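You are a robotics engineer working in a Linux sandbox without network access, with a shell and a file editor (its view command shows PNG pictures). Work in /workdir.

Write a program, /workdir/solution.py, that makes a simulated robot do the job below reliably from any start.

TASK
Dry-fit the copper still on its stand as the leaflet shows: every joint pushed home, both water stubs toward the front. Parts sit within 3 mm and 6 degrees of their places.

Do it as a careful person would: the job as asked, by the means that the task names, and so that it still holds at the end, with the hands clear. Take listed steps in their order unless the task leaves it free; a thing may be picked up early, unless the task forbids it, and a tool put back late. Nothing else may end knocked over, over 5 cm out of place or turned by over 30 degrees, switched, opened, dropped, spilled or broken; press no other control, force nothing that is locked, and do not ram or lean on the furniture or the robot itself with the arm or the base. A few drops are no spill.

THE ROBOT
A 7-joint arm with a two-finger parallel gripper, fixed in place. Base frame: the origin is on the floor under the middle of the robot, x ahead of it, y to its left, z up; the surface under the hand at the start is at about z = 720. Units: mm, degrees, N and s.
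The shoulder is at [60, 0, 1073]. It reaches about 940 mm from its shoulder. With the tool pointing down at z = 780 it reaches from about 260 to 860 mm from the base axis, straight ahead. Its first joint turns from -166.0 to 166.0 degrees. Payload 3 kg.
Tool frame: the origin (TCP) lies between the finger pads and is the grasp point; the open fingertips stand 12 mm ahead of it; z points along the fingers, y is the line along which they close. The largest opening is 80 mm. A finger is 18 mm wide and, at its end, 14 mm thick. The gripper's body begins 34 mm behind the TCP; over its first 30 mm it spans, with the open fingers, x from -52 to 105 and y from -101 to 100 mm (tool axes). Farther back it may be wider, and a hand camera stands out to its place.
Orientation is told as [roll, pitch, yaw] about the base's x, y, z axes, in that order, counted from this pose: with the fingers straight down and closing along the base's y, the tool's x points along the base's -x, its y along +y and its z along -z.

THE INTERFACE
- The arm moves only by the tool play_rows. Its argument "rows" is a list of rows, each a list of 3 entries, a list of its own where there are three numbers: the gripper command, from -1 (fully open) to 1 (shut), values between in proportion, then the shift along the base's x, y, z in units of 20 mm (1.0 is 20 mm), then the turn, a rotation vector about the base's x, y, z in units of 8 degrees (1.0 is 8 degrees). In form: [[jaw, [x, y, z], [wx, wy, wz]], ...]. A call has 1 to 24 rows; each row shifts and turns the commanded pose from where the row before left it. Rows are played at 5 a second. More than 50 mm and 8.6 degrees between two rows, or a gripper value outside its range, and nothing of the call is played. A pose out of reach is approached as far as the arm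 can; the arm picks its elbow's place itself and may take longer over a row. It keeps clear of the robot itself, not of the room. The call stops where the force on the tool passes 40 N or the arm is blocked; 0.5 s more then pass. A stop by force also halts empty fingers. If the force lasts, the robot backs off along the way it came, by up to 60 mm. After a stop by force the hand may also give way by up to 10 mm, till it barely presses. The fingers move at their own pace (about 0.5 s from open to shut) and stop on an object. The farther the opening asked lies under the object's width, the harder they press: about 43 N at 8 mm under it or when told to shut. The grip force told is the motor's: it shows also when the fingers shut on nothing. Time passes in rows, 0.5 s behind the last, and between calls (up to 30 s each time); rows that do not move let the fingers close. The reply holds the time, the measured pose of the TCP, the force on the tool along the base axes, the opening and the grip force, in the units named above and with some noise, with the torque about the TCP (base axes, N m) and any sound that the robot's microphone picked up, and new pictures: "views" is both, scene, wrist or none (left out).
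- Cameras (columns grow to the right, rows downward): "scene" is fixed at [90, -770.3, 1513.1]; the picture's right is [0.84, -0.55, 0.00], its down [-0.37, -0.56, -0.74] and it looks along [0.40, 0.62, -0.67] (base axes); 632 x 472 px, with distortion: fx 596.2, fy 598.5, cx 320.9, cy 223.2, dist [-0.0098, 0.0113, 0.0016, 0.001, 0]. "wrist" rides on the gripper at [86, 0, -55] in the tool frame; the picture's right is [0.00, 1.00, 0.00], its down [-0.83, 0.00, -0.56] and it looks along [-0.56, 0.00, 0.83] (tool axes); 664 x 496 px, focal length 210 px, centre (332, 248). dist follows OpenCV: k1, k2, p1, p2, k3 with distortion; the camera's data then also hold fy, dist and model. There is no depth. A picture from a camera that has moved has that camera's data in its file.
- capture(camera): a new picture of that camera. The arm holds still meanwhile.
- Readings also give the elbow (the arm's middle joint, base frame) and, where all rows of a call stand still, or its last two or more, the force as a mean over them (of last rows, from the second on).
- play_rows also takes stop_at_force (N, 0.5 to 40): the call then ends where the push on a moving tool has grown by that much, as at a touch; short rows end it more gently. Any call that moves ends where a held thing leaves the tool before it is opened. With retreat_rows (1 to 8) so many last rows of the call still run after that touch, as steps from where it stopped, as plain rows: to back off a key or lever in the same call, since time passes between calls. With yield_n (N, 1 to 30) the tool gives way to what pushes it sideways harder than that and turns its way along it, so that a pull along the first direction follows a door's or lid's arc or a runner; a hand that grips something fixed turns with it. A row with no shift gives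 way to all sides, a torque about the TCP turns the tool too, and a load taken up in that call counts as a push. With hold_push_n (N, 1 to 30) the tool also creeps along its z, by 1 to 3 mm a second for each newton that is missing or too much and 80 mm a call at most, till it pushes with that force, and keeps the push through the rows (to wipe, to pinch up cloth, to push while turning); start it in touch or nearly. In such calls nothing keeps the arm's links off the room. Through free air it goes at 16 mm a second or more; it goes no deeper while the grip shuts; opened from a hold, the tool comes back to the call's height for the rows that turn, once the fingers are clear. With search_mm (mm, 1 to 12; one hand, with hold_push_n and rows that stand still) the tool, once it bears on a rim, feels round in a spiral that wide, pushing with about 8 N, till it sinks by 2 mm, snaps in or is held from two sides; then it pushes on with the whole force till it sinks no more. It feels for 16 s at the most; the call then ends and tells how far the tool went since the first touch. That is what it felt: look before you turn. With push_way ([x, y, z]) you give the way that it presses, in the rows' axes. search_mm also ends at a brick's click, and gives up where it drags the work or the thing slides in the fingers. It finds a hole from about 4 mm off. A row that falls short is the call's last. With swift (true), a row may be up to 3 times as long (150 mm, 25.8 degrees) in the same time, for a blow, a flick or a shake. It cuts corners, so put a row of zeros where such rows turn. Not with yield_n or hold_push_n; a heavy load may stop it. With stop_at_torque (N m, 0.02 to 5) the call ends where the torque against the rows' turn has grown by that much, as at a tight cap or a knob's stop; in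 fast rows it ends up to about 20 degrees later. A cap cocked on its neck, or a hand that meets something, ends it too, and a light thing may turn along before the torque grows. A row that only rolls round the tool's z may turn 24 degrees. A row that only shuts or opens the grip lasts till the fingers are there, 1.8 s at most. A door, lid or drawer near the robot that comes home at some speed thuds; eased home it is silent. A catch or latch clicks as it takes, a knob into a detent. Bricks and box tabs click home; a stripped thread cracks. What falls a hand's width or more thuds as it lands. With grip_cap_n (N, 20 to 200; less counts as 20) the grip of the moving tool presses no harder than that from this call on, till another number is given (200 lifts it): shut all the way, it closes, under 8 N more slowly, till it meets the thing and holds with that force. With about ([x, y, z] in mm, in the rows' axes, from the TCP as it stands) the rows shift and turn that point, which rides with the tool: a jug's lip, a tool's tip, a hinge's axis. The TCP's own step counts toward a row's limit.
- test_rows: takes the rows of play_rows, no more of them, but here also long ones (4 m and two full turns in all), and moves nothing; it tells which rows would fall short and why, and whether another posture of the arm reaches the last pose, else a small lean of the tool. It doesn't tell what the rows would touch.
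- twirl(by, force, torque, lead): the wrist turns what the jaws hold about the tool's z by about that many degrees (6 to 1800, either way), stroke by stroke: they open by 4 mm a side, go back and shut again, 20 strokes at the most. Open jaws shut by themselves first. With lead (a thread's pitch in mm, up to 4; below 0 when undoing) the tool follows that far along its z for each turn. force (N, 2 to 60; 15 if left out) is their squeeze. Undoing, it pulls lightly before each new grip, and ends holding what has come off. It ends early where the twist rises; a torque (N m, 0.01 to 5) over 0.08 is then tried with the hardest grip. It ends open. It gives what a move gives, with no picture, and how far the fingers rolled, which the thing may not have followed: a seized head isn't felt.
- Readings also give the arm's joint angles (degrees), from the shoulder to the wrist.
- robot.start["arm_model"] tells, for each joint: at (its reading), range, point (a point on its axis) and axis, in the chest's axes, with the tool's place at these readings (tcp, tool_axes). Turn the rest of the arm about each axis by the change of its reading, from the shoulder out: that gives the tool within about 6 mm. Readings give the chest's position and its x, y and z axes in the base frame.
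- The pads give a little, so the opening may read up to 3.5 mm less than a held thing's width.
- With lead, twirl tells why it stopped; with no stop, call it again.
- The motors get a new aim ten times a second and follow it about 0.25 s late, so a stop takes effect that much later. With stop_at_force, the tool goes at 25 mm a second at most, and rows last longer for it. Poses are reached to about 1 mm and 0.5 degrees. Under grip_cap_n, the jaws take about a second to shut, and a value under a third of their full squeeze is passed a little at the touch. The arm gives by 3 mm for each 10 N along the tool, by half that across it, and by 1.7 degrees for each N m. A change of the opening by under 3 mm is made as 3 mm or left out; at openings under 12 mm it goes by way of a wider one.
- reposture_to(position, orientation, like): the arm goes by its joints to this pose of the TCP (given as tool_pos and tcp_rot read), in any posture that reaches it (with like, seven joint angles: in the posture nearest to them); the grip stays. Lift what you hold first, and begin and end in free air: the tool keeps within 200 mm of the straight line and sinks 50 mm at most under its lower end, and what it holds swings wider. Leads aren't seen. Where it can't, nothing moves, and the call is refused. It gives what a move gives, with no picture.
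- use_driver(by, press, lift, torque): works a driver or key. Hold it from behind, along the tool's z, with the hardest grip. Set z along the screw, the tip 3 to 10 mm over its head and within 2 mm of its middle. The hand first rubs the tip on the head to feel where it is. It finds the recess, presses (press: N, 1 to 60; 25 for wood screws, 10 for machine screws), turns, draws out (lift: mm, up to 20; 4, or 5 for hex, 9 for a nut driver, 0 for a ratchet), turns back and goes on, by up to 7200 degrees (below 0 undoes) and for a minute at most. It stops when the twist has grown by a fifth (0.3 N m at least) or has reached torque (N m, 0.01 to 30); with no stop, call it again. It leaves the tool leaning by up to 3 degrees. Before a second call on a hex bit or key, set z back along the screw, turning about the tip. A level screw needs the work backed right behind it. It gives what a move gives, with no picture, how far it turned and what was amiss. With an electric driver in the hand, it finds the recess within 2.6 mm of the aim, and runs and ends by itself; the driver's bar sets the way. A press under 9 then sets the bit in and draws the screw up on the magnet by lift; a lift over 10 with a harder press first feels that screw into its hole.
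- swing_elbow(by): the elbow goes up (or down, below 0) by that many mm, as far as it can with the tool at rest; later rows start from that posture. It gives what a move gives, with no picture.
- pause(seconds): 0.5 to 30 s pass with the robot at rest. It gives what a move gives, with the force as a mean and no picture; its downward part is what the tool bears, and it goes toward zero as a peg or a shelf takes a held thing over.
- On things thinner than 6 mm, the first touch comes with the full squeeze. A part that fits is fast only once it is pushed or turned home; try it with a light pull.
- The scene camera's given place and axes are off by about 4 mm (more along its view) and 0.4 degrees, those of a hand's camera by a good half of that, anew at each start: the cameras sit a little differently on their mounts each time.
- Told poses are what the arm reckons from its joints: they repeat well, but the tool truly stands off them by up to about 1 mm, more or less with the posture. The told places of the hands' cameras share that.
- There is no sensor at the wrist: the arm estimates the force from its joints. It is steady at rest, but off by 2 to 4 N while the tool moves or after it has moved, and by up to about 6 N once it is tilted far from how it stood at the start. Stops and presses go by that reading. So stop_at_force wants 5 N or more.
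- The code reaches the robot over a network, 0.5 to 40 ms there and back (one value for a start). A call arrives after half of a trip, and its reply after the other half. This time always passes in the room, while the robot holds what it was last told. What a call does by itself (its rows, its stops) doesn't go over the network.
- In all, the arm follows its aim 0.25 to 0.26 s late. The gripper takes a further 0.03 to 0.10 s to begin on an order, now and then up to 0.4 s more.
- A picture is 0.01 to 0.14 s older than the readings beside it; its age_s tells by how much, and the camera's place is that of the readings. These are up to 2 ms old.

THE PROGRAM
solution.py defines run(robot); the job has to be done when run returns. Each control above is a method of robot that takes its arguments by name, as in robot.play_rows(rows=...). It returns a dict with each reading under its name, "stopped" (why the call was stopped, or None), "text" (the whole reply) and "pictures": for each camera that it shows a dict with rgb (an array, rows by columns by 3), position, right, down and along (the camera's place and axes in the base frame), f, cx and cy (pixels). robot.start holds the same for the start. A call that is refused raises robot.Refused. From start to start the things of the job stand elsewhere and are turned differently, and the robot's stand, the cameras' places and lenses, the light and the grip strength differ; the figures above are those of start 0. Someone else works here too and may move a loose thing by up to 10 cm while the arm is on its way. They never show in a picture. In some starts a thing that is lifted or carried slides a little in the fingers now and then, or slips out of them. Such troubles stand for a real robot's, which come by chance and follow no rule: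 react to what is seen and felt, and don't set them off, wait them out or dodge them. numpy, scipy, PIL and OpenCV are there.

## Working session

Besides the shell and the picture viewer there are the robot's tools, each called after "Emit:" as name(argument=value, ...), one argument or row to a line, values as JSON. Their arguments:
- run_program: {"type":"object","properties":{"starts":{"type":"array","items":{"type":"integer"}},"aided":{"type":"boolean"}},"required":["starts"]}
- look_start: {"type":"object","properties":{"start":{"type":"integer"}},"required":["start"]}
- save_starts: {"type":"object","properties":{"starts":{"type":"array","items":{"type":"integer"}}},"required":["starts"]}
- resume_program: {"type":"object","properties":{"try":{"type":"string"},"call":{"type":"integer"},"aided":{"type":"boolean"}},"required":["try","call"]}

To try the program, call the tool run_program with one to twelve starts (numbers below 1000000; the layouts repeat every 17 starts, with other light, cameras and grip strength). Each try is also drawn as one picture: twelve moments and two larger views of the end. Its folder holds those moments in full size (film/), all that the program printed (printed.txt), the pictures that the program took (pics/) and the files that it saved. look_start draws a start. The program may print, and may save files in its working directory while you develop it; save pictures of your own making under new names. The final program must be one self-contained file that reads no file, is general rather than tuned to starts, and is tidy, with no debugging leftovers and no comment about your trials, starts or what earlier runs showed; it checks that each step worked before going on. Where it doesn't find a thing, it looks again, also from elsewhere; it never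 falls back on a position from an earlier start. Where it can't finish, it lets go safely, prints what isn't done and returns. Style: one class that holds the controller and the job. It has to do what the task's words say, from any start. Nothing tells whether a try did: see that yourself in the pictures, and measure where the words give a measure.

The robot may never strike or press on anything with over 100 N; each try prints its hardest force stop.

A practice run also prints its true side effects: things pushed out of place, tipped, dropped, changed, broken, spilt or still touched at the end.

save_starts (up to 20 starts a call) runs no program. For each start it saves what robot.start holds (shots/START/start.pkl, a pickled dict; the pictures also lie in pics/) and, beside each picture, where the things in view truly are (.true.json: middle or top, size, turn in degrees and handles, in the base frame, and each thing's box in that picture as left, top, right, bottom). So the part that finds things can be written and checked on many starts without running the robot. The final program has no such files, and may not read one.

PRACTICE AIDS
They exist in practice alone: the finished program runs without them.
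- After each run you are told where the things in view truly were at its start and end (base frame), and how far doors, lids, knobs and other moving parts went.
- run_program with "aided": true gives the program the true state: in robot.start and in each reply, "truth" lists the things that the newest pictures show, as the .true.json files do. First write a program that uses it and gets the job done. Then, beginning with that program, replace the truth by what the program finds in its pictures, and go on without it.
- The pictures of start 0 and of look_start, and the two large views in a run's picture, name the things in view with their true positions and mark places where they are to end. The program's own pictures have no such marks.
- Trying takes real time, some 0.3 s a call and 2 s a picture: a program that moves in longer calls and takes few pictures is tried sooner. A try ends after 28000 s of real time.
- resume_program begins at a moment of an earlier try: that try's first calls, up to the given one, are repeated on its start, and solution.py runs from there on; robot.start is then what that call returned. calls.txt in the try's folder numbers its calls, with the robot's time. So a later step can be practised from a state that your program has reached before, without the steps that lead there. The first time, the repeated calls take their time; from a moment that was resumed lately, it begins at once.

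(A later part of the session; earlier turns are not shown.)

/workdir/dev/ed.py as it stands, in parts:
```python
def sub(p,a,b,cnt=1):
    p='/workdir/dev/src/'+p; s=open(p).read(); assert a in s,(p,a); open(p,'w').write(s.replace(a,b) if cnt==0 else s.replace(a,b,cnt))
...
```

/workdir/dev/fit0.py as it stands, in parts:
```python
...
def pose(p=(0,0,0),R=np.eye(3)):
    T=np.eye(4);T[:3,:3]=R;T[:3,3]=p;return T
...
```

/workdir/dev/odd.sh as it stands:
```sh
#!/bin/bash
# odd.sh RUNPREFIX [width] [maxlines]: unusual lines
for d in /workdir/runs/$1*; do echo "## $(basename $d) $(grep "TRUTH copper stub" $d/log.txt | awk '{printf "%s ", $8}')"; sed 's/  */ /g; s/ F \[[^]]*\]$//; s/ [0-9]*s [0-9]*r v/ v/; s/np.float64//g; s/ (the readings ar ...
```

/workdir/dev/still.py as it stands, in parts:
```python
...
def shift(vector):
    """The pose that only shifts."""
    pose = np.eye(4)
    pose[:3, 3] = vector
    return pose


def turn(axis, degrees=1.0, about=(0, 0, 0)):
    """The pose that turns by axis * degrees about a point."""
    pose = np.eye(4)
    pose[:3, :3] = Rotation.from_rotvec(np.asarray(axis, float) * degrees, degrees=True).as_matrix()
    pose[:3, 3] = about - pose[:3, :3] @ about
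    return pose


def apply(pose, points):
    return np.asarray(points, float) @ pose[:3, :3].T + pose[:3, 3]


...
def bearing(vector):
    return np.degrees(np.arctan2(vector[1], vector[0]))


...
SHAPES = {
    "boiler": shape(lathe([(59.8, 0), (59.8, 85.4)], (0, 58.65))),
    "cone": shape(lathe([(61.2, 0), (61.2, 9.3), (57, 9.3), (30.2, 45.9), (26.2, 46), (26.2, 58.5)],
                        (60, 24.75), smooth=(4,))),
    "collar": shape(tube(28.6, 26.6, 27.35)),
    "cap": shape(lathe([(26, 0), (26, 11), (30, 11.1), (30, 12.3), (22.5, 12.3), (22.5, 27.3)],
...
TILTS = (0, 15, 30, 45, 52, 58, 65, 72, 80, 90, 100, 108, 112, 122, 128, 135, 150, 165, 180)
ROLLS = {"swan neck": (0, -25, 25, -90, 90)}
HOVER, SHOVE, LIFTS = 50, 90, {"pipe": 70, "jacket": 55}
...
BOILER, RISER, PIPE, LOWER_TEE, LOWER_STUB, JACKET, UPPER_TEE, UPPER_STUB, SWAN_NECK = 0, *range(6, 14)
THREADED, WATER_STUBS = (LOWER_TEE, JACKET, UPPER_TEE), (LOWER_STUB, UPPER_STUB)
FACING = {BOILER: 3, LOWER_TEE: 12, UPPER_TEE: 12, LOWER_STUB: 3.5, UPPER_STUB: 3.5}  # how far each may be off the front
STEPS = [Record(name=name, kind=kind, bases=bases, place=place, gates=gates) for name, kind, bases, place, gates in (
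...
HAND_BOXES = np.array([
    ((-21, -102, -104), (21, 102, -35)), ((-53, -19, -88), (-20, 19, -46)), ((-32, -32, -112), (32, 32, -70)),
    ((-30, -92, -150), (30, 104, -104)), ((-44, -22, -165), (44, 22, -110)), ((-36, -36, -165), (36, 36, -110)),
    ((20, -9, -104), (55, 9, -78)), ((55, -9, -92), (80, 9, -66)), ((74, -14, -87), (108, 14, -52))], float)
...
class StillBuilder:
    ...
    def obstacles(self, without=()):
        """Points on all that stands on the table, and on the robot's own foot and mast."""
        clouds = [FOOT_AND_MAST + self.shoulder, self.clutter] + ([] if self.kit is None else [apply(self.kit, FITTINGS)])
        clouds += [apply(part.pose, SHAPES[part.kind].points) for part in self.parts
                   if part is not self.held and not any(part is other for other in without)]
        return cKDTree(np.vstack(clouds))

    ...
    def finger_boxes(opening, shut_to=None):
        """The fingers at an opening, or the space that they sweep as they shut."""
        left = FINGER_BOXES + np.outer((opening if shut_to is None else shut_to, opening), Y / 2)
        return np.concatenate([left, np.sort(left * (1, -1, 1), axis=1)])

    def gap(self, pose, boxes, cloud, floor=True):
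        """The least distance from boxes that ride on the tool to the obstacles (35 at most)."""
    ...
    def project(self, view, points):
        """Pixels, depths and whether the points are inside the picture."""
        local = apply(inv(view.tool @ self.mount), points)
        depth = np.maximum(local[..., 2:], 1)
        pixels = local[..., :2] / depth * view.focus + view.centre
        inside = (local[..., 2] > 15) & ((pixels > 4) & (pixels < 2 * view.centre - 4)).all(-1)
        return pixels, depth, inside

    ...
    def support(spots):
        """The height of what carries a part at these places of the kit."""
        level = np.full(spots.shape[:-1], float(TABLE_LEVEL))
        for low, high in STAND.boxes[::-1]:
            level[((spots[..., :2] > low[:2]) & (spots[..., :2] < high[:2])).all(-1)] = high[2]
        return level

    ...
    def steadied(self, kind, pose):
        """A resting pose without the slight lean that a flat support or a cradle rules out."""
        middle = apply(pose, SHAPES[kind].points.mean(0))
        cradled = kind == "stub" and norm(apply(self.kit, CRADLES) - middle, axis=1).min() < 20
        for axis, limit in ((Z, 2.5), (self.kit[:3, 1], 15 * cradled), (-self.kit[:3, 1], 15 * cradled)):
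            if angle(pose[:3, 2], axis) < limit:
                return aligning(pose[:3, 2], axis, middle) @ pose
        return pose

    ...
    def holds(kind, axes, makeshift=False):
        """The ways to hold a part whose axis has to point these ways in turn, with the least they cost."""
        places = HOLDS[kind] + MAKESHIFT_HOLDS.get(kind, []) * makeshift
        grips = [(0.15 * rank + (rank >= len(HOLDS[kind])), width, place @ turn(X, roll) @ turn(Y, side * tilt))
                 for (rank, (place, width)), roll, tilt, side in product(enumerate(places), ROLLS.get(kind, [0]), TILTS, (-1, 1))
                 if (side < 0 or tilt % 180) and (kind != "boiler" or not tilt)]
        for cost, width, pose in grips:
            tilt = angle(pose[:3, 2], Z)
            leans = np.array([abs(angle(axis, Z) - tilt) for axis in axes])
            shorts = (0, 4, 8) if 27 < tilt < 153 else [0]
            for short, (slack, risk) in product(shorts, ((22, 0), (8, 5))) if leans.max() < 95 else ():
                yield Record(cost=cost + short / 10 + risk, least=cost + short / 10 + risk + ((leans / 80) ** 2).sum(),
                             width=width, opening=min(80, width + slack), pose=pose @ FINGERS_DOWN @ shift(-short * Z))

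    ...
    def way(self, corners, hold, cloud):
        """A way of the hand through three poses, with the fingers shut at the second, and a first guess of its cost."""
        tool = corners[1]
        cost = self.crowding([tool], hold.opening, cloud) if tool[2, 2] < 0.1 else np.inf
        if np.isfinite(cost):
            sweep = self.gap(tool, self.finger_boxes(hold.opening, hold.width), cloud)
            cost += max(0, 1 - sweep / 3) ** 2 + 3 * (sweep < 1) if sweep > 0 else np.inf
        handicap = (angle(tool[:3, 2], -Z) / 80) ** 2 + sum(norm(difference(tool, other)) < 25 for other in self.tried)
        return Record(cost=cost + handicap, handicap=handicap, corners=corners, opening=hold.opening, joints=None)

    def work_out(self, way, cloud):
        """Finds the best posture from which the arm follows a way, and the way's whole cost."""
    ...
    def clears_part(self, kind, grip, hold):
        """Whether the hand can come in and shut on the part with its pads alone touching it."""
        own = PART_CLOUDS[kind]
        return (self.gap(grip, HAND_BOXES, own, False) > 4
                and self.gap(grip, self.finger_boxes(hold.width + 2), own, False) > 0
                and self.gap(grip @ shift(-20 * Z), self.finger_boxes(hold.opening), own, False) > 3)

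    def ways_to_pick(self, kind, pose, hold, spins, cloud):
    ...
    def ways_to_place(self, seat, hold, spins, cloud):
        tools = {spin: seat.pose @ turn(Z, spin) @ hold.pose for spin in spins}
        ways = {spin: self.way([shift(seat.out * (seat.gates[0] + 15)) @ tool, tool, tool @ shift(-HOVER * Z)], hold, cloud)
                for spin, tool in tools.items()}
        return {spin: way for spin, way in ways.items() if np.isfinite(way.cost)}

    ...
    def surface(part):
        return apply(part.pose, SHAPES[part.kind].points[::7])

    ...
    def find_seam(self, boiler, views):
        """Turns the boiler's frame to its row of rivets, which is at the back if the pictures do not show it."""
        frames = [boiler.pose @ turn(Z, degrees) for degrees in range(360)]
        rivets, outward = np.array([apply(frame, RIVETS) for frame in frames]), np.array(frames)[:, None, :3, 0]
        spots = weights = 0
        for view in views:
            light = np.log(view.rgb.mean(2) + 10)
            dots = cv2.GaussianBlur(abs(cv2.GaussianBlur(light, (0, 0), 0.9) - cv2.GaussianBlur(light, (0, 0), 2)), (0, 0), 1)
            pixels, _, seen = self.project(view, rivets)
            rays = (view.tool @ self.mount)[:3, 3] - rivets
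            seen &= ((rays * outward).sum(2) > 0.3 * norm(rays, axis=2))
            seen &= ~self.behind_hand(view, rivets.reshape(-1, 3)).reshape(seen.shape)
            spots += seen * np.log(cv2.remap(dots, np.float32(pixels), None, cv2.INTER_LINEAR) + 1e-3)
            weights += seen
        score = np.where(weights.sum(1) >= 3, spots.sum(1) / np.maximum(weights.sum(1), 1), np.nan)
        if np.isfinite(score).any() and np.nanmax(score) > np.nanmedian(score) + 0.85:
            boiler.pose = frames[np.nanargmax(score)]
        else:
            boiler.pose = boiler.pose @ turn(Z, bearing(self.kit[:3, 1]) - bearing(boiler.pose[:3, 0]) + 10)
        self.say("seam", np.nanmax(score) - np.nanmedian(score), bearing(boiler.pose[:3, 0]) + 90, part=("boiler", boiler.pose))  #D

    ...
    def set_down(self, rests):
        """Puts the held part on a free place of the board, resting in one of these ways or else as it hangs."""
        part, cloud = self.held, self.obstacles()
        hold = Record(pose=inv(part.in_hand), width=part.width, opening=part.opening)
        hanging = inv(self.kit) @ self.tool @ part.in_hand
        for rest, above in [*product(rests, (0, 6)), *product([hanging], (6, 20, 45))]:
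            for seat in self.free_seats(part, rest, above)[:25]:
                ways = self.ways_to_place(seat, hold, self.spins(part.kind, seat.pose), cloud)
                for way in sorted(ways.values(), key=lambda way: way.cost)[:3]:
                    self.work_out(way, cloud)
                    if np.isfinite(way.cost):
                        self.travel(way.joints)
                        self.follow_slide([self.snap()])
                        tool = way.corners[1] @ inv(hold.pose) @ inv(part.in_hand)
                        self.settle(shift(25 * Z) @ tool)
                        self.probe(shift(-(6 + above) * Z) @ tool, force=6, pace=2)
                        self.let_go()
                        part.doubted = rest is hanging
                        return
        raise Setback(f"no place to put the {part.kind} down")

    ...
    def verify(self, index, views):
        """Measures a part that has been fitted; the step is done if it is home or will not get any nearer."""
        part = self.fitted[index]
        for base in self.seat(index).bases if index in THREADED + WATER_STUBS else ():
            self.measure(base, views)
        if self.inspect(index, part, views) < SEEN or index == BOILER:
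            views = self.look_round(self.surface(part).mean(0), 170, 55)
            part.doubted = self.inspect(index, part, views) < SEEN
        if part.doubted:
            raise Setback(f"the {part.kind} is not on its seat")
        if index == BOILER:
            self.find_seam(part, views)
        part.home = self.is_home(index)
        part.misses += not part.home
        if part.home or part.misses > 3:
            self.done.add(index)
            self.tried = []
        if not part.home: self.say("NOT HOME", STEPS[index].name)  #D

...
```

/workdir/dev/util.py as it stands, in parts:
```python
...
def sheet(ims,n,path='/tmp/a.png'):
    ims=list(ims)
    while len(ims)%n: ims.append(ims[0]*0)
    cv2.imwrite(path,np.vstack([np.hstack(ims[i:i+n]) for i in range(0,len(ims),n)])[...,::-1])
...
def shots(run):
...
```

```bash
cd /workdir && grep -n "checkpoint 13" -A200 runs/025_start141/log.txt | cut -c1-250 | grep -v TRUTH | head -120
```

```text
206:[765 1158s 1943r v159] === checkpoint 13 F [ 1. -0.  0.]
207-[765 1158s 1943r v159] plan swan neck 0.49 [ 0.   0.  27.1] [ 0.  0. -1.] 180 F [ 1. -0.  0.]
208-[773 1170s 1954r v161] measure swan neck 0.66 [0.79 0.38 0.26] [-0.06  0.3   0.05] | est-true [0.55 0.31 0.52] yaw -10.0/170 tilt 5/4.5 F [0. 0. 0.]
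209-[780 1178s 1961r v161] gripped 14.80 15.60 [-0.15  0.34 -0.64] [0.02 0.21 0.2 ] F [0. 0. 0.]
210-[781 1178s 1962r v162] held swan neck 0.55 0.63 F [0. 0. 0.]
211-   STOP 785 stopped in row 6: the held thing left the tool; the commanded pose is now the measured one
212-   SOUND 785 ['heard: thud']
213-[785 1185s 1972r v162] SETBACK the swan neck slipped out of the fingers F [0. 0. 1.]
214-[817 1217s 2005r v171] kit again 0.72 [-0.37  0.22 -0.18] [0.03 0.03 0.03] F [1. 0. 1.]
215-[817 1217s 2012r v171] stock: gone ['swan neck'] found [('swan neck', 1.35)] F [1. 0. 1.]
216-[829 1238s 2045r v174] found swan neck 1.48 [455.94 360.16 752.46] [ 0.18  0.98 -0.12] | est-true [ 0.19  0.79 -0.63] yaw -10.0/170 tilt 94/96.7 F [ 0. -1.  1.]
217-[829 1238s 2045r v174] missing [] F [ 0. -1.  1.]
218:[829 1238s 2045r v174] === checkpoint 13 F [ 0. -1.  1.]
219-[829 1238s 2077r v174] staging swan neck 4.05 [75.    6.3   1.07] [-0.   -0.79  0.62] 100.00 F [ 0. -1.  1.]
220-[837 1280s 2111r v176] measure swan neck 0.48 [ 1.32 -0.85 -3.81] [ 3.35 -0.8   0.02] | est-true [ 1.52  0.03 -3.36] yaw -10.0/170 tilt 94/93.2 F [ 1. -0.  1.]
221-[841 1287s 2117r v176] gripped 18.60 18.20 [0.07 0.54 0.05] [-0.16  0.13 -0.11] F [ 1. -1.  3.]
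222-[842 1287s 2118r v177] held swan neck 0.55 0.43 F [ 1. -1.  3.]
223-[848 1301s 2141r v178] held swan neck 0.48 0.53 F [ 1. -1. -1.]
224:[852 1309s 2152r v178] === checkpoint 13 F [ 1. -1.  0.]
225-[852 1309s 2159r v178] staging swan neck 2.76 [75.    7.88  4.61] [-0.   -0.98  0.17] 100.00 F [ 1. -1.  0.]
226-[858 1322s 2171r v180] measure swan neck 0.65 [ 0.3  -0.24  3.49] [1.51 1.49 0.3 ] | est-true [ 0.37  0.89 -0.95] yaw -135.0/45 tilt 100/101.8 F [2. 0. 1.]
227-[862 1328s 2177r v180] gripped 18.50 18.20 [0.02 0.2  0.25] [-0.09 -0.1   0.25] F [ 0. -0.  1.]
228-[863 1328s 2177r v181] held swan neck 0.55 0.56 F [ 0. -0.  1.]
229-[866 1331s 2183r v182] held swan neck 0.65 0.68 F [2. 0. 0.]
230:[870 1338s 2196r v182] === checkpoint 13 F [ 2. -0.  0.]
231-[870 1338s 2203r v182] staging swan neck 2.49 [75.    7.88  4.61] [-0.   -0.98  0.17] 100.00 F [ 2. -0.  0.]
232-[875 1350s 2215r v184] measure swan neck 0.64 [ 0.65 -0.76  2.29] [ 1.21  1.05 -0.22] | est-true [-0.3   0.37 -0.75] yaw -136.0/44 tilt 100/101.4 F [2. 0. 1.]
233-[885 1362s 2227r v184] gripped 18.50 18.20 [ 0.24  0.23 -0.1 ] [-0.03 -0.31 -0.28] F [ 1. -0.  1.]
234-[886 1362s 2228r v185] held swan neck 0.55 0.54 F [ 1. -0.  1.]
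235-[889 1364s 2234r v186] held swan neck 0.66 0.69 F [ 0.  1. -0.]
236:[894 1373s 2249r v186] === checkpoint 13 F [ 1. -0.  1.]
237-[894 1373s 2257r v186] staging swan neck 2.55 [75.    7.88  4.61] [-0.   -0.98  0.17] 100.00 F [ 1. -0.  1.]
238-[899 1385s 2268r v188] measure swan neck 0.64 [ 0.97 -0.7   1.91] [1.79 1.6  0.01] | est-true [ 0.42  0.1  -1.09] yaw -135.0/45 tilt 100/102.2 F [0. 0. 0.]
239-[905 1393s 2277r v188] gripped 18.50 18.20 [-0.55 -0.39 -0.22] [ 0.31 -0.22  0.08] F [ 0. -1.  1.]
240-[906 1393s 2278r v189] held swan neck 0.55 0.49 F [ 0. -1.  1.]
241-[910 1397s 2286r v190] held swan neck 0.61 0.61 F [-0.  0.  0.]
242:[914 1405s 2300r v190] === checkpoint 13 F [-0.  0.  0.]
243-[914 1405s 2308r v190] staging swan neck 2.56 [75.    7.88  4.61] [-0.   -0.98  0.17] 100.00 F [-0.  0.  0.]
244-[919 1417s 2318r v192] measure swan neck 0.70 [ 0.17 -1.08  2.2 ] [ 0.23 -0.2  -0.12] | est-true [-0.26 -0.2  -0.28] yaw 180.0/-0 tilt 100/100.1 F [1. 0. 1.]
245-[929 1428s 2329r v192] gripped 18.50 18.20 [-0.43 -0.42  0.03] [ 0.34  0.3  -0.07] F [1. 0. 1.]
246-[930 1428s 2329r v193] held swan neck 0.55 0.60 F [1. 0. 1.]
247-   STOP 931 stopped in row 5: the held thing left the tool; the commanded pose is now the measured one
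248-[931 1430s 2333r v193] SETBACK the swan neck slipped out of the fingers F [1. 0. 0.]
249-[964 1462s 2362r v202] kit again 0.73 [-0.36  0.21 -0.12] [0.03 0.03 0.03] F [ 0. -0.  3.]
250-[964 1462s 2368r v202] stock: gone ['swan neck'] found [('swan neck', 1.45)] F [ 0. -0.  3.]
251-[975 1479s 2394r v205] found swan neck 1.44 [205.01 634.36 744.94] [ 0.04 -0.93 -0.38] | est-true [-0.36  2.64 -3.85] yaw -178.0/3 tilt 100/112.1 F [ 0. -0. -0.]
252-[975 1479s 2394r v205] missing [] F [ 0. -0. -0.]
253:[975 1479s 2394r v205] === checkpoint 13 F [ 0. -0. -0.]
254-[975 1479s 2401r v205] staging swan neck 3.20 [75.   -7.61  3.53] [0.   0.95 0.31] 100.00 F [ 0. -0. -0.]
255-[982 1510s 2425r v207] measure swan neck 0.01 [-4.29 -2.42  0.44] [-0.1   0.85  7.22] | est-true [-12.65  62.42  -3.4 ] yaw -179.0/10 tilt 100/112.1 F [1. 0. 1.]
256-[982 1510s 2425r v207] SETBACK a part is no longer where it was F [1. 0. 1.]
257-[1014 1546s 2459r v216] kit again 0.74 [ 0.17  0.1  -0.16] [-0.02 -0.01  0.01] F [0. 1. 1.]
258-[1014 1546s 2463r v216] stock: gone ['swan neck'] found [('swan neck', 1.61)] F [0. 1. 1.]
259-[1014 1546s 2463r v216] found swan neck 1.61 [216.13 570.82 744.15] [ 0.02 -0.99 -0.13] | est-true [ 0.47 -0.08 -0.12] yaw -179.0/1 tilt 100/97.2 F [0. 1. 1.]
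260-[1014 1546s 2463r v216] missing [] F [0. 1. 1.]
261:[1014 1546s 2463r v216] === checkpoint 13 F [0. 1. 1.]
262-[1014 1546s 2475r v216] staging swan neck 2.70 [75.    7.88  4.61] [-0.   -0.98  0.17] 100.00 F [0. 1. 1.]
263-[1020 1569s 2490r v218] measure swan neck 0.71 [-0.5   0.6   0.36] [ 2.57 -0.13 -0.04] | est-true [-0.04  0.63 -0.55] yaw -179.0/1 tilt 100/99.8 F [ 1. -0. -0.]
264-[1024 1575s 2495r v218] gripped 18.50 18.20 [-0.22  0.07  0.35] [0.11 0.14 0.13] F [-0.  0.  1.]
265-[1025 1575s 2496r v219] held swan neck 0.55 0.66 F [-0.  0.  1.]
266-[1028 1579s 2502r v220] held swan neck 0.72 0.70 F [ 0. -0.  0.]
267:[1032 1587s 2514r v220] === checkpoint 13 F [ 0. -1.  1.]
268-[1032 1587s 2522r v220] staging swan neck 2.54 [75.    7.88  4.61] [-0.   -0.98  0.17] 100.00 F [ 0. -1.  1.]
269-[1038 1600s 2531r v222] measure swan neck 0.59 [ 0.65 -0.72  2.48] [ 1.39  1.48 -0.04] | est-true [ 0.09  0.8  -1.05] yaw -135.0/45 tilt 100/102.0 F [ 1. -1.  0.]
270-[1044 1607s 2539r v222] gripped 18.50 18.20 [-0.12 -0.42 -0.12] [ 0.04 -0.2  -0.36] F [ 1. -1.  1.]
271-[1045 1607s 2540r v223] held swan neck 0.55 0.49 F [ 1. -1.  1.]
272-[1048 1610s 2547r v224] held swan neck 0.66 0.66 F [ 1.  0. -0.]
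273:[1055 1621s 2564r v224] === checkpoint 13 F [-1.  1.  0.]
274-[1055 1621s 2572r v224] staging swan neck 2.51 [75.    7.88  4.61] [-0.   -0.98  0.17] 100.00 F [-1.  1.  0.]
275-[1060 1633s 2582r v226] measure swan neck 0.62 [ 1.17 -1.22  2.38] [1.67 1.29 0.17] | est-true [-0.47  0.45 -0.75] yaw -135.0/45 tilt 100/102.1 F [-0.  0.  2.]
276-[1067 1642s 2589r v226] gripped 18.50 18.20 [-0.24  0.01 -0.42] [ 0.02 -0.03  0.33] F [ 1. -0.  2.]
277-[1068 1642s 2590r v227] held swan neck 0.55 0.56 F [ 1. -0.  2.]
278-[1071 1645s 2596r v228] held swan neck 0.65 0.67 F [ 1. -0. -1.]
279:[1076 1653s 2607r v228] === checkpoint 13 F [1. 0. 0.]
280-[1076 1653s 2615r v228] staging swan neck 2.94 [75.    3.94  5.31] [-0.   -0.98  0.17] 100.00 F [1. 0. 0.]
281-[1082 1666s 2626r v230] measure swan neck 0.67 [ 0.44 -0.34  1.75] [ 1.08  1.22 -0.22] | est-true [-0.41  0.74 -0.87] yaw -135.0/45 tilt 100/101.9 F [0. 0. 0.]
282-[1090 1676s 2636r v230] gripped 18.50 18.20 [-0.2  -0.3  -0.08] [ 0.12 -0.17 -0.29] F [0. 0. 0.]
283-[1091 1676s 2637r v231] held swan neck 0.55 0.50 F [0. 0. 0.]
284-[1094 1678s 2643r v232] held swan neck 0.65 0.68 F [ 0.  1. -1.]
285:[1101 1689s 2657r v232] === checkpoint 13 F [0. 1. 0.]
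```

```bash
cd /workdir && cat dev/ev_seam.py; cat > /tmp/p.py <<'E'
import sys; sys.path.insert(0,'/workdir/dev')
from util import *
ims=[]
for run,idx in (('025_start152',(27,28,29)),('025_start144',(20,21,22)),('025_start148',(33,34,35))):
    b,at,S=shots(run)
    for i in idx:
        v=at(i); p=b.fitted[0]; px=b.project(v,b.surface(p))[0]; c=px.mean(0).astype(int)
        im=np.clip(v.rgb,0,255).astype(np.uint8)
        im=cv2.getRectSubPix(im,(200,200),tuple(map(float,c))); ims.append(cv2.resize(im,None,fx=2,fy=2,interpolation=cv2.INTER_CUBIC))
sheet(ims,3)
E
python3 /tmp/p.py
```

```text
import sys; sys.path.insert(0,'/workdir/dev')
from util import *
def unroll(b,v,pose,r,zs):
    a=np.radians(np.arange(0,360,0.5)); P=np.dstack([r*np.cos(a)[None]+0*zs[:,None],r*np.sin(a)[None]+0*zs[:,None],zs[:,None]+0*a[None]])
    W=apply(pose,P); px,d,ok=b.project(v,W); eye=(v.tool@b.mount)[:3,3]
    ok&=~b.behind(SHAPES['boiler'],pose,W.reshape(-1,3),eye).reshape(ok.shape)&~b.behind_hand(v,W.reshape(-1,3)).reshape(ok.shape)
    return cv2.remap(v.rgb,np.float32(px),None,cv2.INTER_CUBIC)*ok[...,None]
if __name__=='__main__':
  ims=[]
  for run in sys.argv[1:]:
    b,at,S=shots(run)
    i0=[i for i,s in enumerate(S) if 0 in pickle.loads(s['state'])['fitted']][0]
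    at(i0+2); pose=b.fitted[0].pose; t=[t for t in S[i0]['truth'] if 'boiler' in t['name']][0]
    pose=shift(pose[:3,3])@turn(Z,t['yaw']-90+180)
    for i in (i0,i0+1):
        v=at(i)
        ims.append(np.clip(np.hstack([unroll(b,v,pose,r,np.arange(85,0,-.5)) for r in (60.2,58.4)])*1.5,0,255).astype(np.uint8))
  sheet(ims,1)
```

View /tmp/a.png

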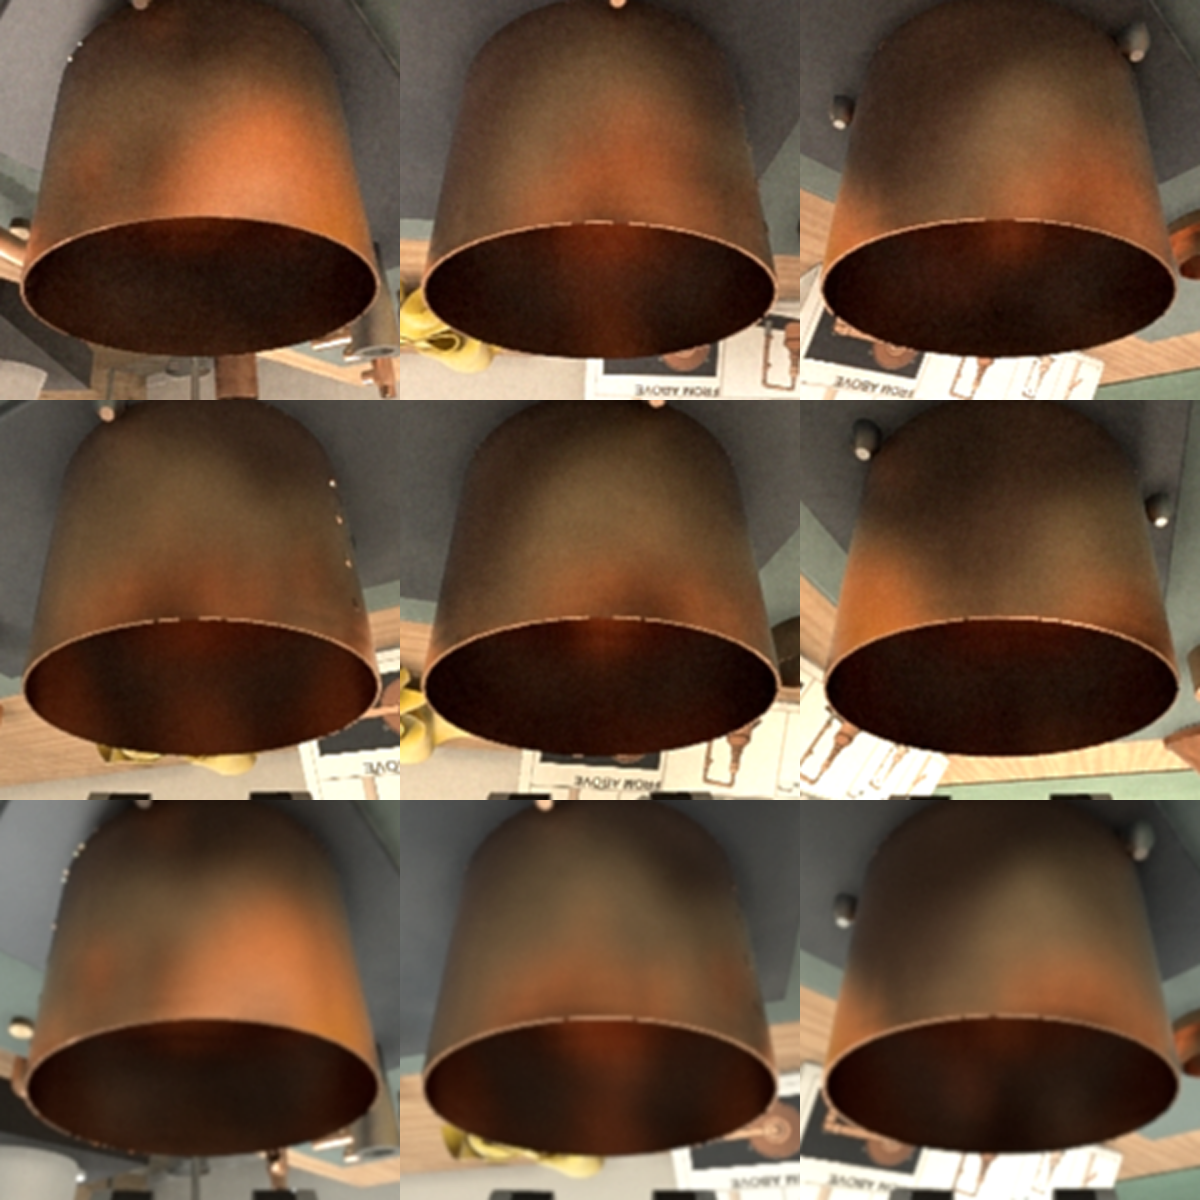

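```bash
cd /workdir && cat > /tmp/e.py <<'E'
import sys; sys.path.insert(0,'/workdir/dev')
from ed import *
sub('50_handle.py','''"""Turns the boiler's frame to its row of rivets, which is at the back if the pictures do not show it."""''','''"""Turns the boiler's frame to its row of rivets or, if the pictures do not show it, to the next side to try."""''')
sub('50_handle.py','''turn(Z, bearing(self.kit[:3, 1]) - bearing(boiler.pose[:3, 0]) + 10)''','''turn(Z, bearing(self.kit[:3, 1]) - bearing(boiler.pose[:3, 0]) + 60)''')
sub('00_head.py','FACING = {BOILER: 3,','FACING = {BOILER: 3.5,')
sub('60_job.py','part.misses > 3:','part.misses > (7 if index == BOILER else 3):')
E
python3 /tmp/e.py; cat dev/src/*.py > dev/still.py; cat dev/ev_drop.py; cat > /tmp/p.py <<'E'
import sys; sys.path.insert(0,'/workdir/dev')
from util import *
b,at,S=shots('025_start141')
at(183)
part=[p for p in b.parts if p.kind=='swan neck'][0]
print(inv(b.kit)@part.pose)
seat=b.seat(13); cloud=b.obstacles(without=[part])
for hold in sorted(b.holds('swan neck',(part.pose[:3,2],Z)),key=lambda h:h.least):
    picks=b.ways_to_pick('swan neck',part.pose,hold,(0,180),cloud)
    places=b.ways_to_place(seat,hold,(0,180),cloud)
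    if picks:
        for w in [*picks.values(),*places.values()]: b.work_out(w,cloud)
        print(round(hold.least,2),hold.opening,hold.pose[:3,3],hold.pose[:3,2],{k:round(v.cost,1) for k,v in picks.items()},{k:round(v.cost,1) for k,v in places.items()})
E
python3 /tmp/p.py | head -60
```

```text
# ev_drop.py N STEPS... : plan coverage for parts lying at random places
import sys; sys.path.insert(0,'/workdir/dev')
from util import *
runs=['019_start106','019_start107','019_start110','019_start111','019_start118','019_start120']
class Fake(StillBuilder):
    def pick(self,part,plan): part.pose=plan.pose; part.in_hand=inv(plan.pick.corners[1])@plan.pose; part.width=plan.hold.width; part.opening=plan.hold.opening; self.held=part; self.reading=dict(self.reading,**{'joint angles':plan.pick.joints,'width':part.width}); self.trail.append(f'pick{plan.cost:.0f}')
    def place(self,index,plan): self.trail.append('place'); self.ok=True
    def twist(self,part,deg): part.pose=part.pose@turn(Z,deg); self.trail.append('twist')
    def travel(self,j): self.reading=dict(self.reading,**{'joint angles':j})
    def snap(self): pass
    def take_stock(self): pass
    def follow_slide(self,*a,**k): pass
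    def settle(self,p,**k): self.at=shift(-25*Z)@p
    def probe(self,*a,**k): return True
    def let_go(self): self.held.pose=self.at@self.held.in_hand; self.held=None; self.trail.append('down')
    def shove(self,part):
        w=self.plan_shove(part)
        if not w: raise Setback('no shove')
        part.pose=shift(w.corners[2][:3,3]-w.corners[1][:3,3])@part.pose; self.trail.append('shove')
B={}
for r in runs:
    d=pickle.load(open(f'/workdir/runs/{r}/shots.pkl','rb')); s=d['shots'][20]; s['pic']['rgb']=cv2.imdecode(s['pic']['rgb'],1)
    B[r]=dict(s['reading'],pictures=dict(wrist=s['pic']),**d['start'])
for k in map(int,sys.argv[2:]):
    rng=np.random.default_rng(k); kind=STEPS[k].kind; res=[]; t0=time.time()
    for n in range(int(sys.argv[1])):
        r=runs[n%len(runs)]; b=Fake(Record(start=B[r],Refused=RuntimeError)); vars(b).update(pickle.loads(pickle.load(open(f'/workdir/runs/{r}/state{k}.pkl','rb'))[1])); b.clutter=np.float64(b.clutter)
        part=b.choose(b.seat(k)); cloud=b.obstacles(without=[part]); home=apply(inv(b.kit),part.pose[:3,3]); goal=apply(inv(b.kit),b.seat(k).pose[:3,3])
        rests=[x for x,_ in RESTS[kind] if not 1<angle(x[:3,2],Z)<45]; rests=rests[(kind in('pipe','jacket','stub','swan neck')):]
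        while True:
            rest=rests[rng.integers(len(rests))]; pose=turn(Z,rng.uniform(0,360))@rest; P=apply(pose,SHAPES[kind].points)
            at=home+(goal-home)*rng.uniform()+rng.normal(0,60,3); pose=shift([at[0]-P[:,0].mean(),at[1]-P[:,1].mean(),-P[:,2].min()])@pose
            P=apply(pose,SHAPES[kind].points); pose=shift(b.support(P).max()*Z)@pose; P=apply(b.kit@pose,SHAPES[kind].points)
            if cloud.query(P)[0].min()>3 and -230<at[1]<200 and norm(apply(b.kit,at)[:2]-apply(b.kit,BOILER_AT)[:2])>60*(k>0): break
        part.pose=b.kit@pose; b.trail=[]; b.ok=False; t1=time.time()
        try:
            for _ in range(4):
                b.tries[k]+=1
                if not b.ok: b.bring(k)
        except Setback as e: b.trail.append(str(e)[:14])
        res.append((b.ok,len(b.trail)))
        if not b.ok or len(b.trail)>5: print('  ',STEPS[k].name,r[-3:],at[:2].round(),'tilt',round(angle(pose[:3,2],Z)),'yaw',round(bearing(pose[:3,2])),b.trail,round(time.time()-t1),flush=True)
    print(STEPS[k].name,'ok',sum(x for x,_ in res),'of',len(res),'direct',sum(x and l<=3 for x,l in res),'time',round(time.time()-t0),flush=True)
[[   0.01    0.17    0.99 -349.06]
 [   1.     -0.     -0.    -79.68]
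 [   0.      0.99   -0.17   10.84]
 [   0.      0.      0.      1.  ]]
```

```bash
cd /workdir && cat > /tmp/p.py <<'E'
import sys; sys.path.insert(0,'/workdir/dev')
from util import *
b,at,S=shots('025_start141')
at(183)
part=[p for p in b.parts if p.kind=='swan neck'][0]
L=apply(inv(b.kit)@part.pose,SHAPES['swan neck'].points); print(L[:,2].min(), apply(inv(b.kit)@part.pose,27.1*Z))
seat=b.seat(13); cloud=b.obstacles(without=[part])
for hold in sorted(b.holds('swan neck',(part.pose[:3,2],Z)),key=lambda h:h.least):
  for spin in (0,180):
    tool=part.pose@turn(Z,spin)@hold.pose
    if tool[2,2]<-0.8 and abs(hold.pose[0,3])<10:
        print(round(hold.least,2),hold.opening,spin,hold.pose[:3,3],hold.pose[:3,2],round(b.gap(tool,b.finger_boxes(hold.opening),cloud),1),round(b.gap(tool,HAND_BOXES,cloud),1),b.clears_part('swan neck',turn(Z,spin)@hold.pose,hold))
E
python3 /tmp/p.py | head -60; grep -h "plan swan\|staging swan" runs/02[05]*/log.txt | awk '{$1="";$2="";$3="";$4="";print}' | cut -c1-90 | sort | uniq -c | sort -rn | head -30
```

```text
-2.7764176211109817 [-322.36  -79.81    6.2 ]
1.28 37.6 0 [ 0.   0.  27.1] [ 0. -1. -0.] -3.2 11.2 True
1.28 37.6 0 [ 0.   0.  27.1] [ 0.26 -0.97 -0.  ] -5.9 4.8 True
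1.28 37.6 0 [ 0.   0.  27.1] [-0.26 -0.97 -0.  ] -5.8 16.8 True
1.28 37.6 0 [ 0.   0.  27.1] [ 0.5  -0.87 -0.  ] -5.3 -1.7 True
1.28 37.6 0 [ 0.   0.  27.1] [-0.5  -0.87 -0.  ] -5.3 8.3 True
1.28 37.6 180 [ 0.   0.  27.1] [ 0.  1. -0.] -3.2 11.2 True
1.28 37.6 180 [ 0.   0.  27.1] [ 0.26  0.97 -0.  ] -5.8 16.8 True
1.28 37.6 180 [ 0.   0.  27.1] [-0.26  0.97 -0.  ] -5.9 4.8 True
1.28 37.6 180 [ 0.   0.  27.1] [ 0.5   0.87 -0.  ] -5.3 -4.8 True
1.28 37.6 180 [ 0.   0.  27.1] [-0.5   0.87 -0.  ] -5.3 -1.7 True
1.28 37.6 180 [ 0.   0.  27.1] [0.5  0.87 0.  ] -5.3 8.3 True
1.28 37.6 180 [ 0.   0.  27.1] [-0.5   0.87  0.  ] -5.3 -1.7 True
1.28 37.6 180 [ 0.   0.  27.1] [0.26 0.97 0.  ] -5.8 16.8 True
1.28 37.6 180 [ 0.   0.  27.1] [-0.26  0.97  0.  ] -5.9 4.8 True
1.28 37.6 180 [ 0.   0.  27.1] [0. 1. 0.] -3.2 11.2 True
1.28 37.6 0 [ 0.   0.  27.1] [ 0.5  -0.87  0.  ] -5.3 -1.7 True
1.28 37.6 0 [ 0.   0.  27.1] [-0.5  -0.87  0.  ] -5.3 -4.8 True
1.28 37.6 0 [ 0.   0.  27.1] [ 0.26 -0.97  0.  ] -5.9 4.8 True
1.28 37.6 0 [ 0.   0.  27.1] [-0.26 -0.97  0.  ] -5.8 16.8 True
1.28 37.6 0 [ 0.   0.  27.1] [ 0. -1.  0.] -3.2 11.2 True
1.68 37.6 0 [-0.   4.  27.1] [ 0. -1. -0.] -4.9 15.1 True
1.68 37.6 0 [-1.04  3.86 27.1 ] [ 0.26 -0.97 -0.  ] -5.1 8.6 True
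1.68 37.6 0 [ 1.04  3.86 27.1 ] [-0.26 -0.97 -0.  ] -5.1 20.6 True
1.68 37.6 0 [-2.    3.46 27.1 ] [ 0.5  -0.87 -0.  ] -3.7 0.1 True
1.68 37.6 0 [ 2.    3.46 27.1 ] [-0.5  -0.87 -0.  ] -3.7 11.7 True
1.68 37.6 180 [-0.  -4.  27.1] [ 0.  1. -0.] -4.9 15.1 True
1.68 37.6 180 [-1.04 -3.86 27.1 ] [ 0.26  0.97 -0.  ] -5.1 20.6 True
1.68 37.6 180 [ 1.04 -3.86 27.1 ] [-0.26  0.97 -0.  ] -5.1 8.6 True
1.68 37.6 180 [-2.   -3.46 27.1 ] [ 0.5   0.87 -0.  ] -3.7 -1.4 True
1.68 37.6 180 [ 2.   -3.46 27.1 ] [-0.5   0.87 -0.  ] -3.7 0.1 True
1.68 37.6 180 [-2.   -3.46 27.1 ] [0.5  0.87 0.  ] -3.7 11.7 True
1.68 37.6 180 [ 2.   -3.46 27.1 ] [-0.5   0.87  0.  ] -3.7 0.1 True
1.68 37.6 180 [-1.04 -3.86 27.1 ] [0.26 0.97 0.  ] -5.1 20.6 True
1.68 37.6 180 [ 1.04 -3.86 27.1 ] [-0.26  0.97  0.  ] -5.1 8.6 True
1.68 37.6 180 [ 0.  -4.  27.1] [0. 1. 0.] -4.9 15.1 True
1.68 37.6 0 [-2.    3.46 27.1 ] [ 0.5  -0.87  0.  ] -3.7 0.1 True
1.68 37.6 0 [ 2.    3.46 27.1 ] [-0.5  -0.87  0.  ] -3.7 -1.4 True
1.68 37.6 0 [-1.04  3.86 27.1 ] [ 0.26 -0.97  0.  ] -5.1 8.6 True
1.68 37.6 0 [ 1.04  3.86 27.1 ] [-0.26 -0.97  0.  ] -5.1 20.6 True
1.68 37.6 0 [ 0.   4.  27.1] [ 0. -1.  0.] -4.9 15.1 True
2.08 37.6 0 [-0.   8.  27.1] [ 0. -1. -0.] -3.4 19.1 True
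2.08 37.6 0 [-2.07  7.73 27.1 ] [ 0.26 -0.97 -0.  ] -5.5 12.4 True
2.08 37.6 0 [ 2.07  7.73 27.1 ] [-0.26 -0.97 -0.  ] -5.5 24.4 True
2.08 37.6 0 [-4.    6.93 27.1 ] [ 0.5  -0.87 -0.  ] -4.9 3.4 True
2.08 37.6 0 [ 4.    6.93 27.1 ] [-0.5  -0.87 -0.  ] -4.9 15.2 True
2.08 37.6 180 [-0.  -8.  27.1] [ 0.  1. -0.] -3.4 19.1 True
2.08 37.6 180 [-2.07 -7.73 27.1 ] [ 0.26  0.97 -0.  ] -5.5 24.4 True
2.08 37.6 180 [ 2.07 -7.73 27.1 ] [-0.26  0.97 -0.  ] -5.5 12.4 True
2.08 37.6 180 [-4.   -6.93 27.1 ] [ 0.5   0.87 -0.  ] -4.9 2.0 True
2.08 37.6 180 [ 4.   -6.93 27.1 ] [-0.5   0.87 -0.  ] -4.9 3.4 True
2.08 37.6 180 [-4.   -6.93 27.1 ] [0.5  0.87 0.  ] -4.9 15.2 True
2.08 37.6 180 [ 4.   -6.93 27.1 ] [-0.5   0.87  0.  ] -4.9 3.4 True
2.08 37.6 180 [-2.07 -7.73 27.1 ] [0.26 0.97 0.  ] -5.5 24.4 True
2.08 37.6 180 [ 2.07 -7.73 27.1 ] [-0.26  0.97  0.  ] -5.5 12.4 True
2.08 37.6 180 [ 0.  -8.  27.1] [0. 1. 0.] -3.4 19.1 True
2.08 37.6 0 [-4.    6.93 27.1 ] [ 0.5  -0.87  0.  ] -4.9 3.4 True
2.08 37.6 0 [ 4.    6.93 27.1 ] [-0.5  -0.87  0.  ] -4.9 2.0 True
2.08 37.6 0 [-2.07  7.73 27.1 ] [ 0.26 -0.97  0.  ] -5.5 12.4 True
2.08 37.6 0 [ 2.07  7.73 27.1 ] [-0.26 -0.97  0.  ] -5.5 24.4 True
      1     staging swan neck 9.62 [75. 7.88 4.61] [-0. -0.98 0.17] 90.00 F [-0. 1. 0.]
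      1     staging swan neck 5.49 [75. -7.88 4.61] [0. 0.98 0.17] 90.00 F [-1. -0. 2.]
      1     staging swan neck 4.31 [75. -7.88 4.61] [0. 0.98 0.17] 90.00 F [-2. 1. 2.]
      1     staging swan neck 4.05 [75. 6.3 1.07] [-0. -0.79 0.62] 100.00 F [ 0. -1. 1.]
      1     staging swan neck 3.26 [75. -8. 6.] [ 0. 1. -0.] 90.00 F [-0. 2. -0.]
      1     staging swan neck 3.20 [75. -7.61 3.53] [0. 0.95 0.31] 100.00 F [ 0. -0. -0.]
      1     staging swan neck 2.94 [75. 3.94 5.31] [-0. -0.98 0.17] 100.00 F [1. 0. 0.]
      1     staging swan neck 2.76 [75. 7.88 4.61] [-0. -0.98 0.17] 100.00 F [ 1. -1. 0.]
      1     staging swan neck 2.70 [75. 7.88 4.61] [-0. -0.98 0.17] 100.00 F [0. 1. 1.]
      1     staging swan neck 2.56 [75. 7.88 4.61] [-0. -0.98 0.17] 100.00 F [-0. 0. 0.]
      1     staging swan neck 2.55 [75. 7.88 4.61] [-0. -0.98 0.17] 100.00 F [ 1. -0. 1.]
      1     staging swan neck 2.54 [75. 7.88 4.61] [-0. -0.98 0.17] 100.00 F [ 0. -1. 1.]
      1     staging swan neck 2.51 [75. 7.88 4.61] [-0. -0.98 0.17] 100.00 F [-1. 1. 0.]
      1     staging swan neck 2.49 [75. 7.88 4.61] [-0. -0.98 0.17] 100.00 F [ 2. -0. 0.]
      1     staging swan neck 11.93 [-25. -8. 27.1] [ 0. 1. -0.] 90.00 F [-0. -2. 0.]
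      1     staging swan neck 1.79 [-25. 8. 27.1] [ 0. -1. 0.] 90.00 F [-0. 0. -0.]
      1     plan swan neck 8.38 [-2.07 -7.73 27.1 ] [ 0.26 0.97 -0. ] -180 F [-1. -2. -0.]
      1     plan swan neck 4.35 [-27.07 -7.73 27.1 ] [0.26 0.97 0. ] -180 F [-1. 1. 0.]
      1     plan swan neck 4.31 [-2.07 -7.73 27.1 ] [0.26 0.97 0. ] -180 F [-2. -2. -0.]
      1     plan swan neck 4.22 [ 2.07 7.73 27.1 ] [-0.26 -0.97 0. ] 180 F [-1. 1. 0.]
      1     plan swan neck 3.87 [-2.07 -7.73 27.1 ] [ 0.26 0.97 -0. ] -180 F [-0. 0. -1.]
      1     plan swan neck 3.70 [-22.93 7.73 27.1 ] [-0.26 -0.97 0. ] 180 F [2. 1. 1.]
      1     plan swan neck 3.27 [-2.07 -7.73 27.1 ] [ 0.26 0.97 -0. ] -180 F [-1. 0. -1.]
      1     plan swan neck 2.95 [29. 2.93 33.38] [-0.5 -0.37 -0.78] -180 F [-1. 0. 0.]
      1     plan swan neck 2.90 [29. -2.93 33.38] [-0.5 0.37 -0.78] 0 F [ 0. 3. -1.]
      1     plan swan neck 2.09 [ 0. 0. 27.1] [ 0. 0.42 -0.91] 180 F [-3. -2. -1.]
      1     plan swan neck 1.80 [ 0. 0. 27.1] [ 0. 0.42 -0.91] 180 F [ 0. -1. 0.]
      1     plan swan neck 1.77 [ 1.04 -1.63 30.6 ] [-0.26 0.41 -0.88] 180 F [0. 1. 3.]
      1     plan swan neck 1.76 [25. 0. 27.1] [ 0. 0. -1.] 180 F [-1. -1. -0.]
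      1     plan swan neck 1.52 [-25. 0. 27.1] [ 0.26 0. -0.97] 180 F [ 3. 6. -0.]
```

```bash
cd /workdir && cat > /tmp/e.py <<'E'
import sys; sys.path.insert(0,'/workdir/dev')
from ed import *
sub('00_head.py','ROLLS = {"swan neck": (0, -25, 25, -90, 90)}','ROLLS = {"swan neck": (0, -25, 25, -90, 90, -100, 100)}')
sub('40_plan.py','if leans.max() < 95 else ()','if leans.max() < (101 if kind in ROLLS else 95) else ()')
sub('40_plan.py','if tool[2, 2] < 0.1 else np.inf','if tool[2, 2] < 0.2 else np.inf')
sub('35_parts.py','''        """A resting pose without the slight lean that a flat support or a cradle rules out."""
        middle = apply(pose, SHAPES[kind].points.mean(0))
''','''        """A resting pose without the slight lean or sinking that a flat support or a cradle rules out."""
        local = apply(inv(self.kit) @ pose, SHAPES[kind].points)
        level = self.support(local)
        if kind == "swan neck" and not np.ptp(level):
            pose = shift(max(0, level[0] - local[:, 2].min()) * Z) @ pose
        middle = apply(pose, SHAPES[kind].points.mean(0))
''')
sub('50_handle.py','''                        part.doubted = rest is hanging
''','''                        part.pose, part.doubted = self.steadied(part.kind, part.pose), rest is hanging
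''')
E
python3 /tmp/e.py; cat dev/src/*.py > dev/still.py; cd dev; timeout 560 python3 ev_drop.py 18 13
```

```text
   swan neck 106 [ 85. -21.] tilt 100 yaw -139 ['no shove'] 84
   swan neck 110 [  1. -82.] tilt 100 yaw -63 ['pick5', 'down', 'pick1', 'down', 'pick1', 'down', 'pick1', 'down'] 76
   swan neck 118 [58. 17.] tilt 100 yaw 173 ['no shove'] 86
   swan neck 110 [ -64. -186.] tilt 100 yaw -68 ['pick3', 'down', 'pick1', 'down', 'pick1', 'down', 'pick1', 'down'] 69
```

```bash
cd /workdir && dev/odd.sh 025 170 14 | grep -v "NOT HOME boiler"
```

```text
## 025_start141 0 96 85 
[115 v25] SETBACK a part is no longer where it was
[145 v34] stock: gone ['stub'] found [('stub', 1.74)]
 STOP 191 stopped in row 5: the held thing left the tool
[191 v44] SETBACK the collar slipped out of the fingers
[223 v53] stock: gone ['collar'] found [('collar', 1.67)]
 STOP 598 stopped in row 5: the held thing left the tool
[598 v121] SETBACK the tee slipped out of the fingers
[629 v130] stock: gone ['tee'] found [('tee', 1.52)]
 STOP 655 stopped in row 11: the held thing left the tool
 SOUND 655 ['heard: thud']
[655 v136] SETBACK the tee slipped out of the fingers
[687 v145] stock: gone ['tee'] found [('tee', 1.86)]
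 STOP 785 stopped in row 6: the held thing left the tool
 SOUND 785 ['heard: thud']
## 025_start142 0 95 96 
[65 v18] SLID 0.52 [-0.32 -0.01 7.77] [-0.14 0.29 -0. ]
 STOP 208 stopped in row 4: the held thing left the tool
[208 v47] SETBACK the cap slipped out of the fingers
[240 v56] stock: gone ['cap'] found [('cap', 2.0)]
 STOP 539 stopped in row 10: the held thing left the tool
 SOUND 539 ['heard: thud']
[539 v115] SETBACK the tee slipped out of the fingers
[570 v124] stock: gone ['tee'] found [('tee', 1.41)]
[664 v143] SETBACK a part is no longer where it was
[695 v152] stock: gone ['swan neck'] found [('swan neck', 2.02)]
## 025_start143 0 95 95 
## 025_start144 0 96 95 
 STOP 294 stopped in row 5: the held thing left the tool
[294 v61] SETBACK the cap slipped out of the fingers
[327 v70] stock: gone ['cap'] found [('cap', 2.14)]
[689 v142] SETBACK no room for the hand at the swan neck
[709 v147] SLID 0.68 [-0.76 -0.01 -1.79] [ 0.02 -0.02 -0.01]
## 025_start145 0 95 95 
[206 v42] SLID 0.63 [-0.5 0.12 2.77] [-0.06 0.03 -0. ]
 STOP 572 stopped in row 12: the held thing left the tool
 SOUND 572 ['heard: thud']
[572 v112] SETBACK the tee slipped out of the fingers
[604 v121] stock: gone ['tee'] found [('tee', 1.8)]
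## 025_start146 0 96 85 
## 025_start147 0 92 96 
## 025_start148 0 85 95 
[44 v13] stock: gone ['swan neck', 'column'] found [('swan neck', 1.48), ('column', 1.32)]
[660 v134] NOT HOME upper water stub
## 025_start149 0 84 95 
[46 v13] stock: gone ['column'] found [('column', 1.55)]
 STOP 241 stopped in row 7: the held thing left the tool
 SOUND 241 ['heard: thud']
[241 v50] SETBACK the cap slipped out of the fingers
[273 v59] stock: gone ['cap'] found [('cap', 1.77)]
## 025_start150 0 85 95 
 STOP 249 stopped in row 5: the held thing left the tool
[249 v47] SETBACK the collar slipped out of the fingers
[280 v56] stock: gone ['collar'] found [('collar', 1.97)]
 STOP 296 stopped in row 5: the held thing left the tool
[296 v59] SETBACK the collar slipped out of the fingers
[328 v68] stock: gone ['collar'] found [('collar', 2.02)]
[387 v80] SLID 0.65 [-0.33 0.11 2.83] [-0.01 0.07 0. ]
 STOP 615 the held thing left the tool
[615 v122] SETBACK the held thing left the tool
[645 v131] stock: gone ['stub'] found [('stub', 1.92)]
[751 v150] SLID 0.63 [-2.88 0.01 3.86] [-0.01 -0.02 -0.01]
## 025_start151 0 95 95 
[53 v13] stock: gone ['tee'] found [('tee', 1.5)]
[77 v18] SETBACK a part is no longer where it was
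[109 v27] stock: gone ['boiler'] found [('boiler', 1.74)]
 STOP 303 stopped in row 6: the held thing left the tool
[303 v61] SETBACK the collar slipped out of the fingers
[334 v70] stock: gone ['collar'] found [('collar', 1.82)]
[713 v142] NOT HOME upper tee
## 025_start152 0 95 95 
[712 v133] STRAYED reposture [108. -28. -18. 138. 100. 7. -15.] [126. -31. -32. 136. 104. -2. -24.]
```

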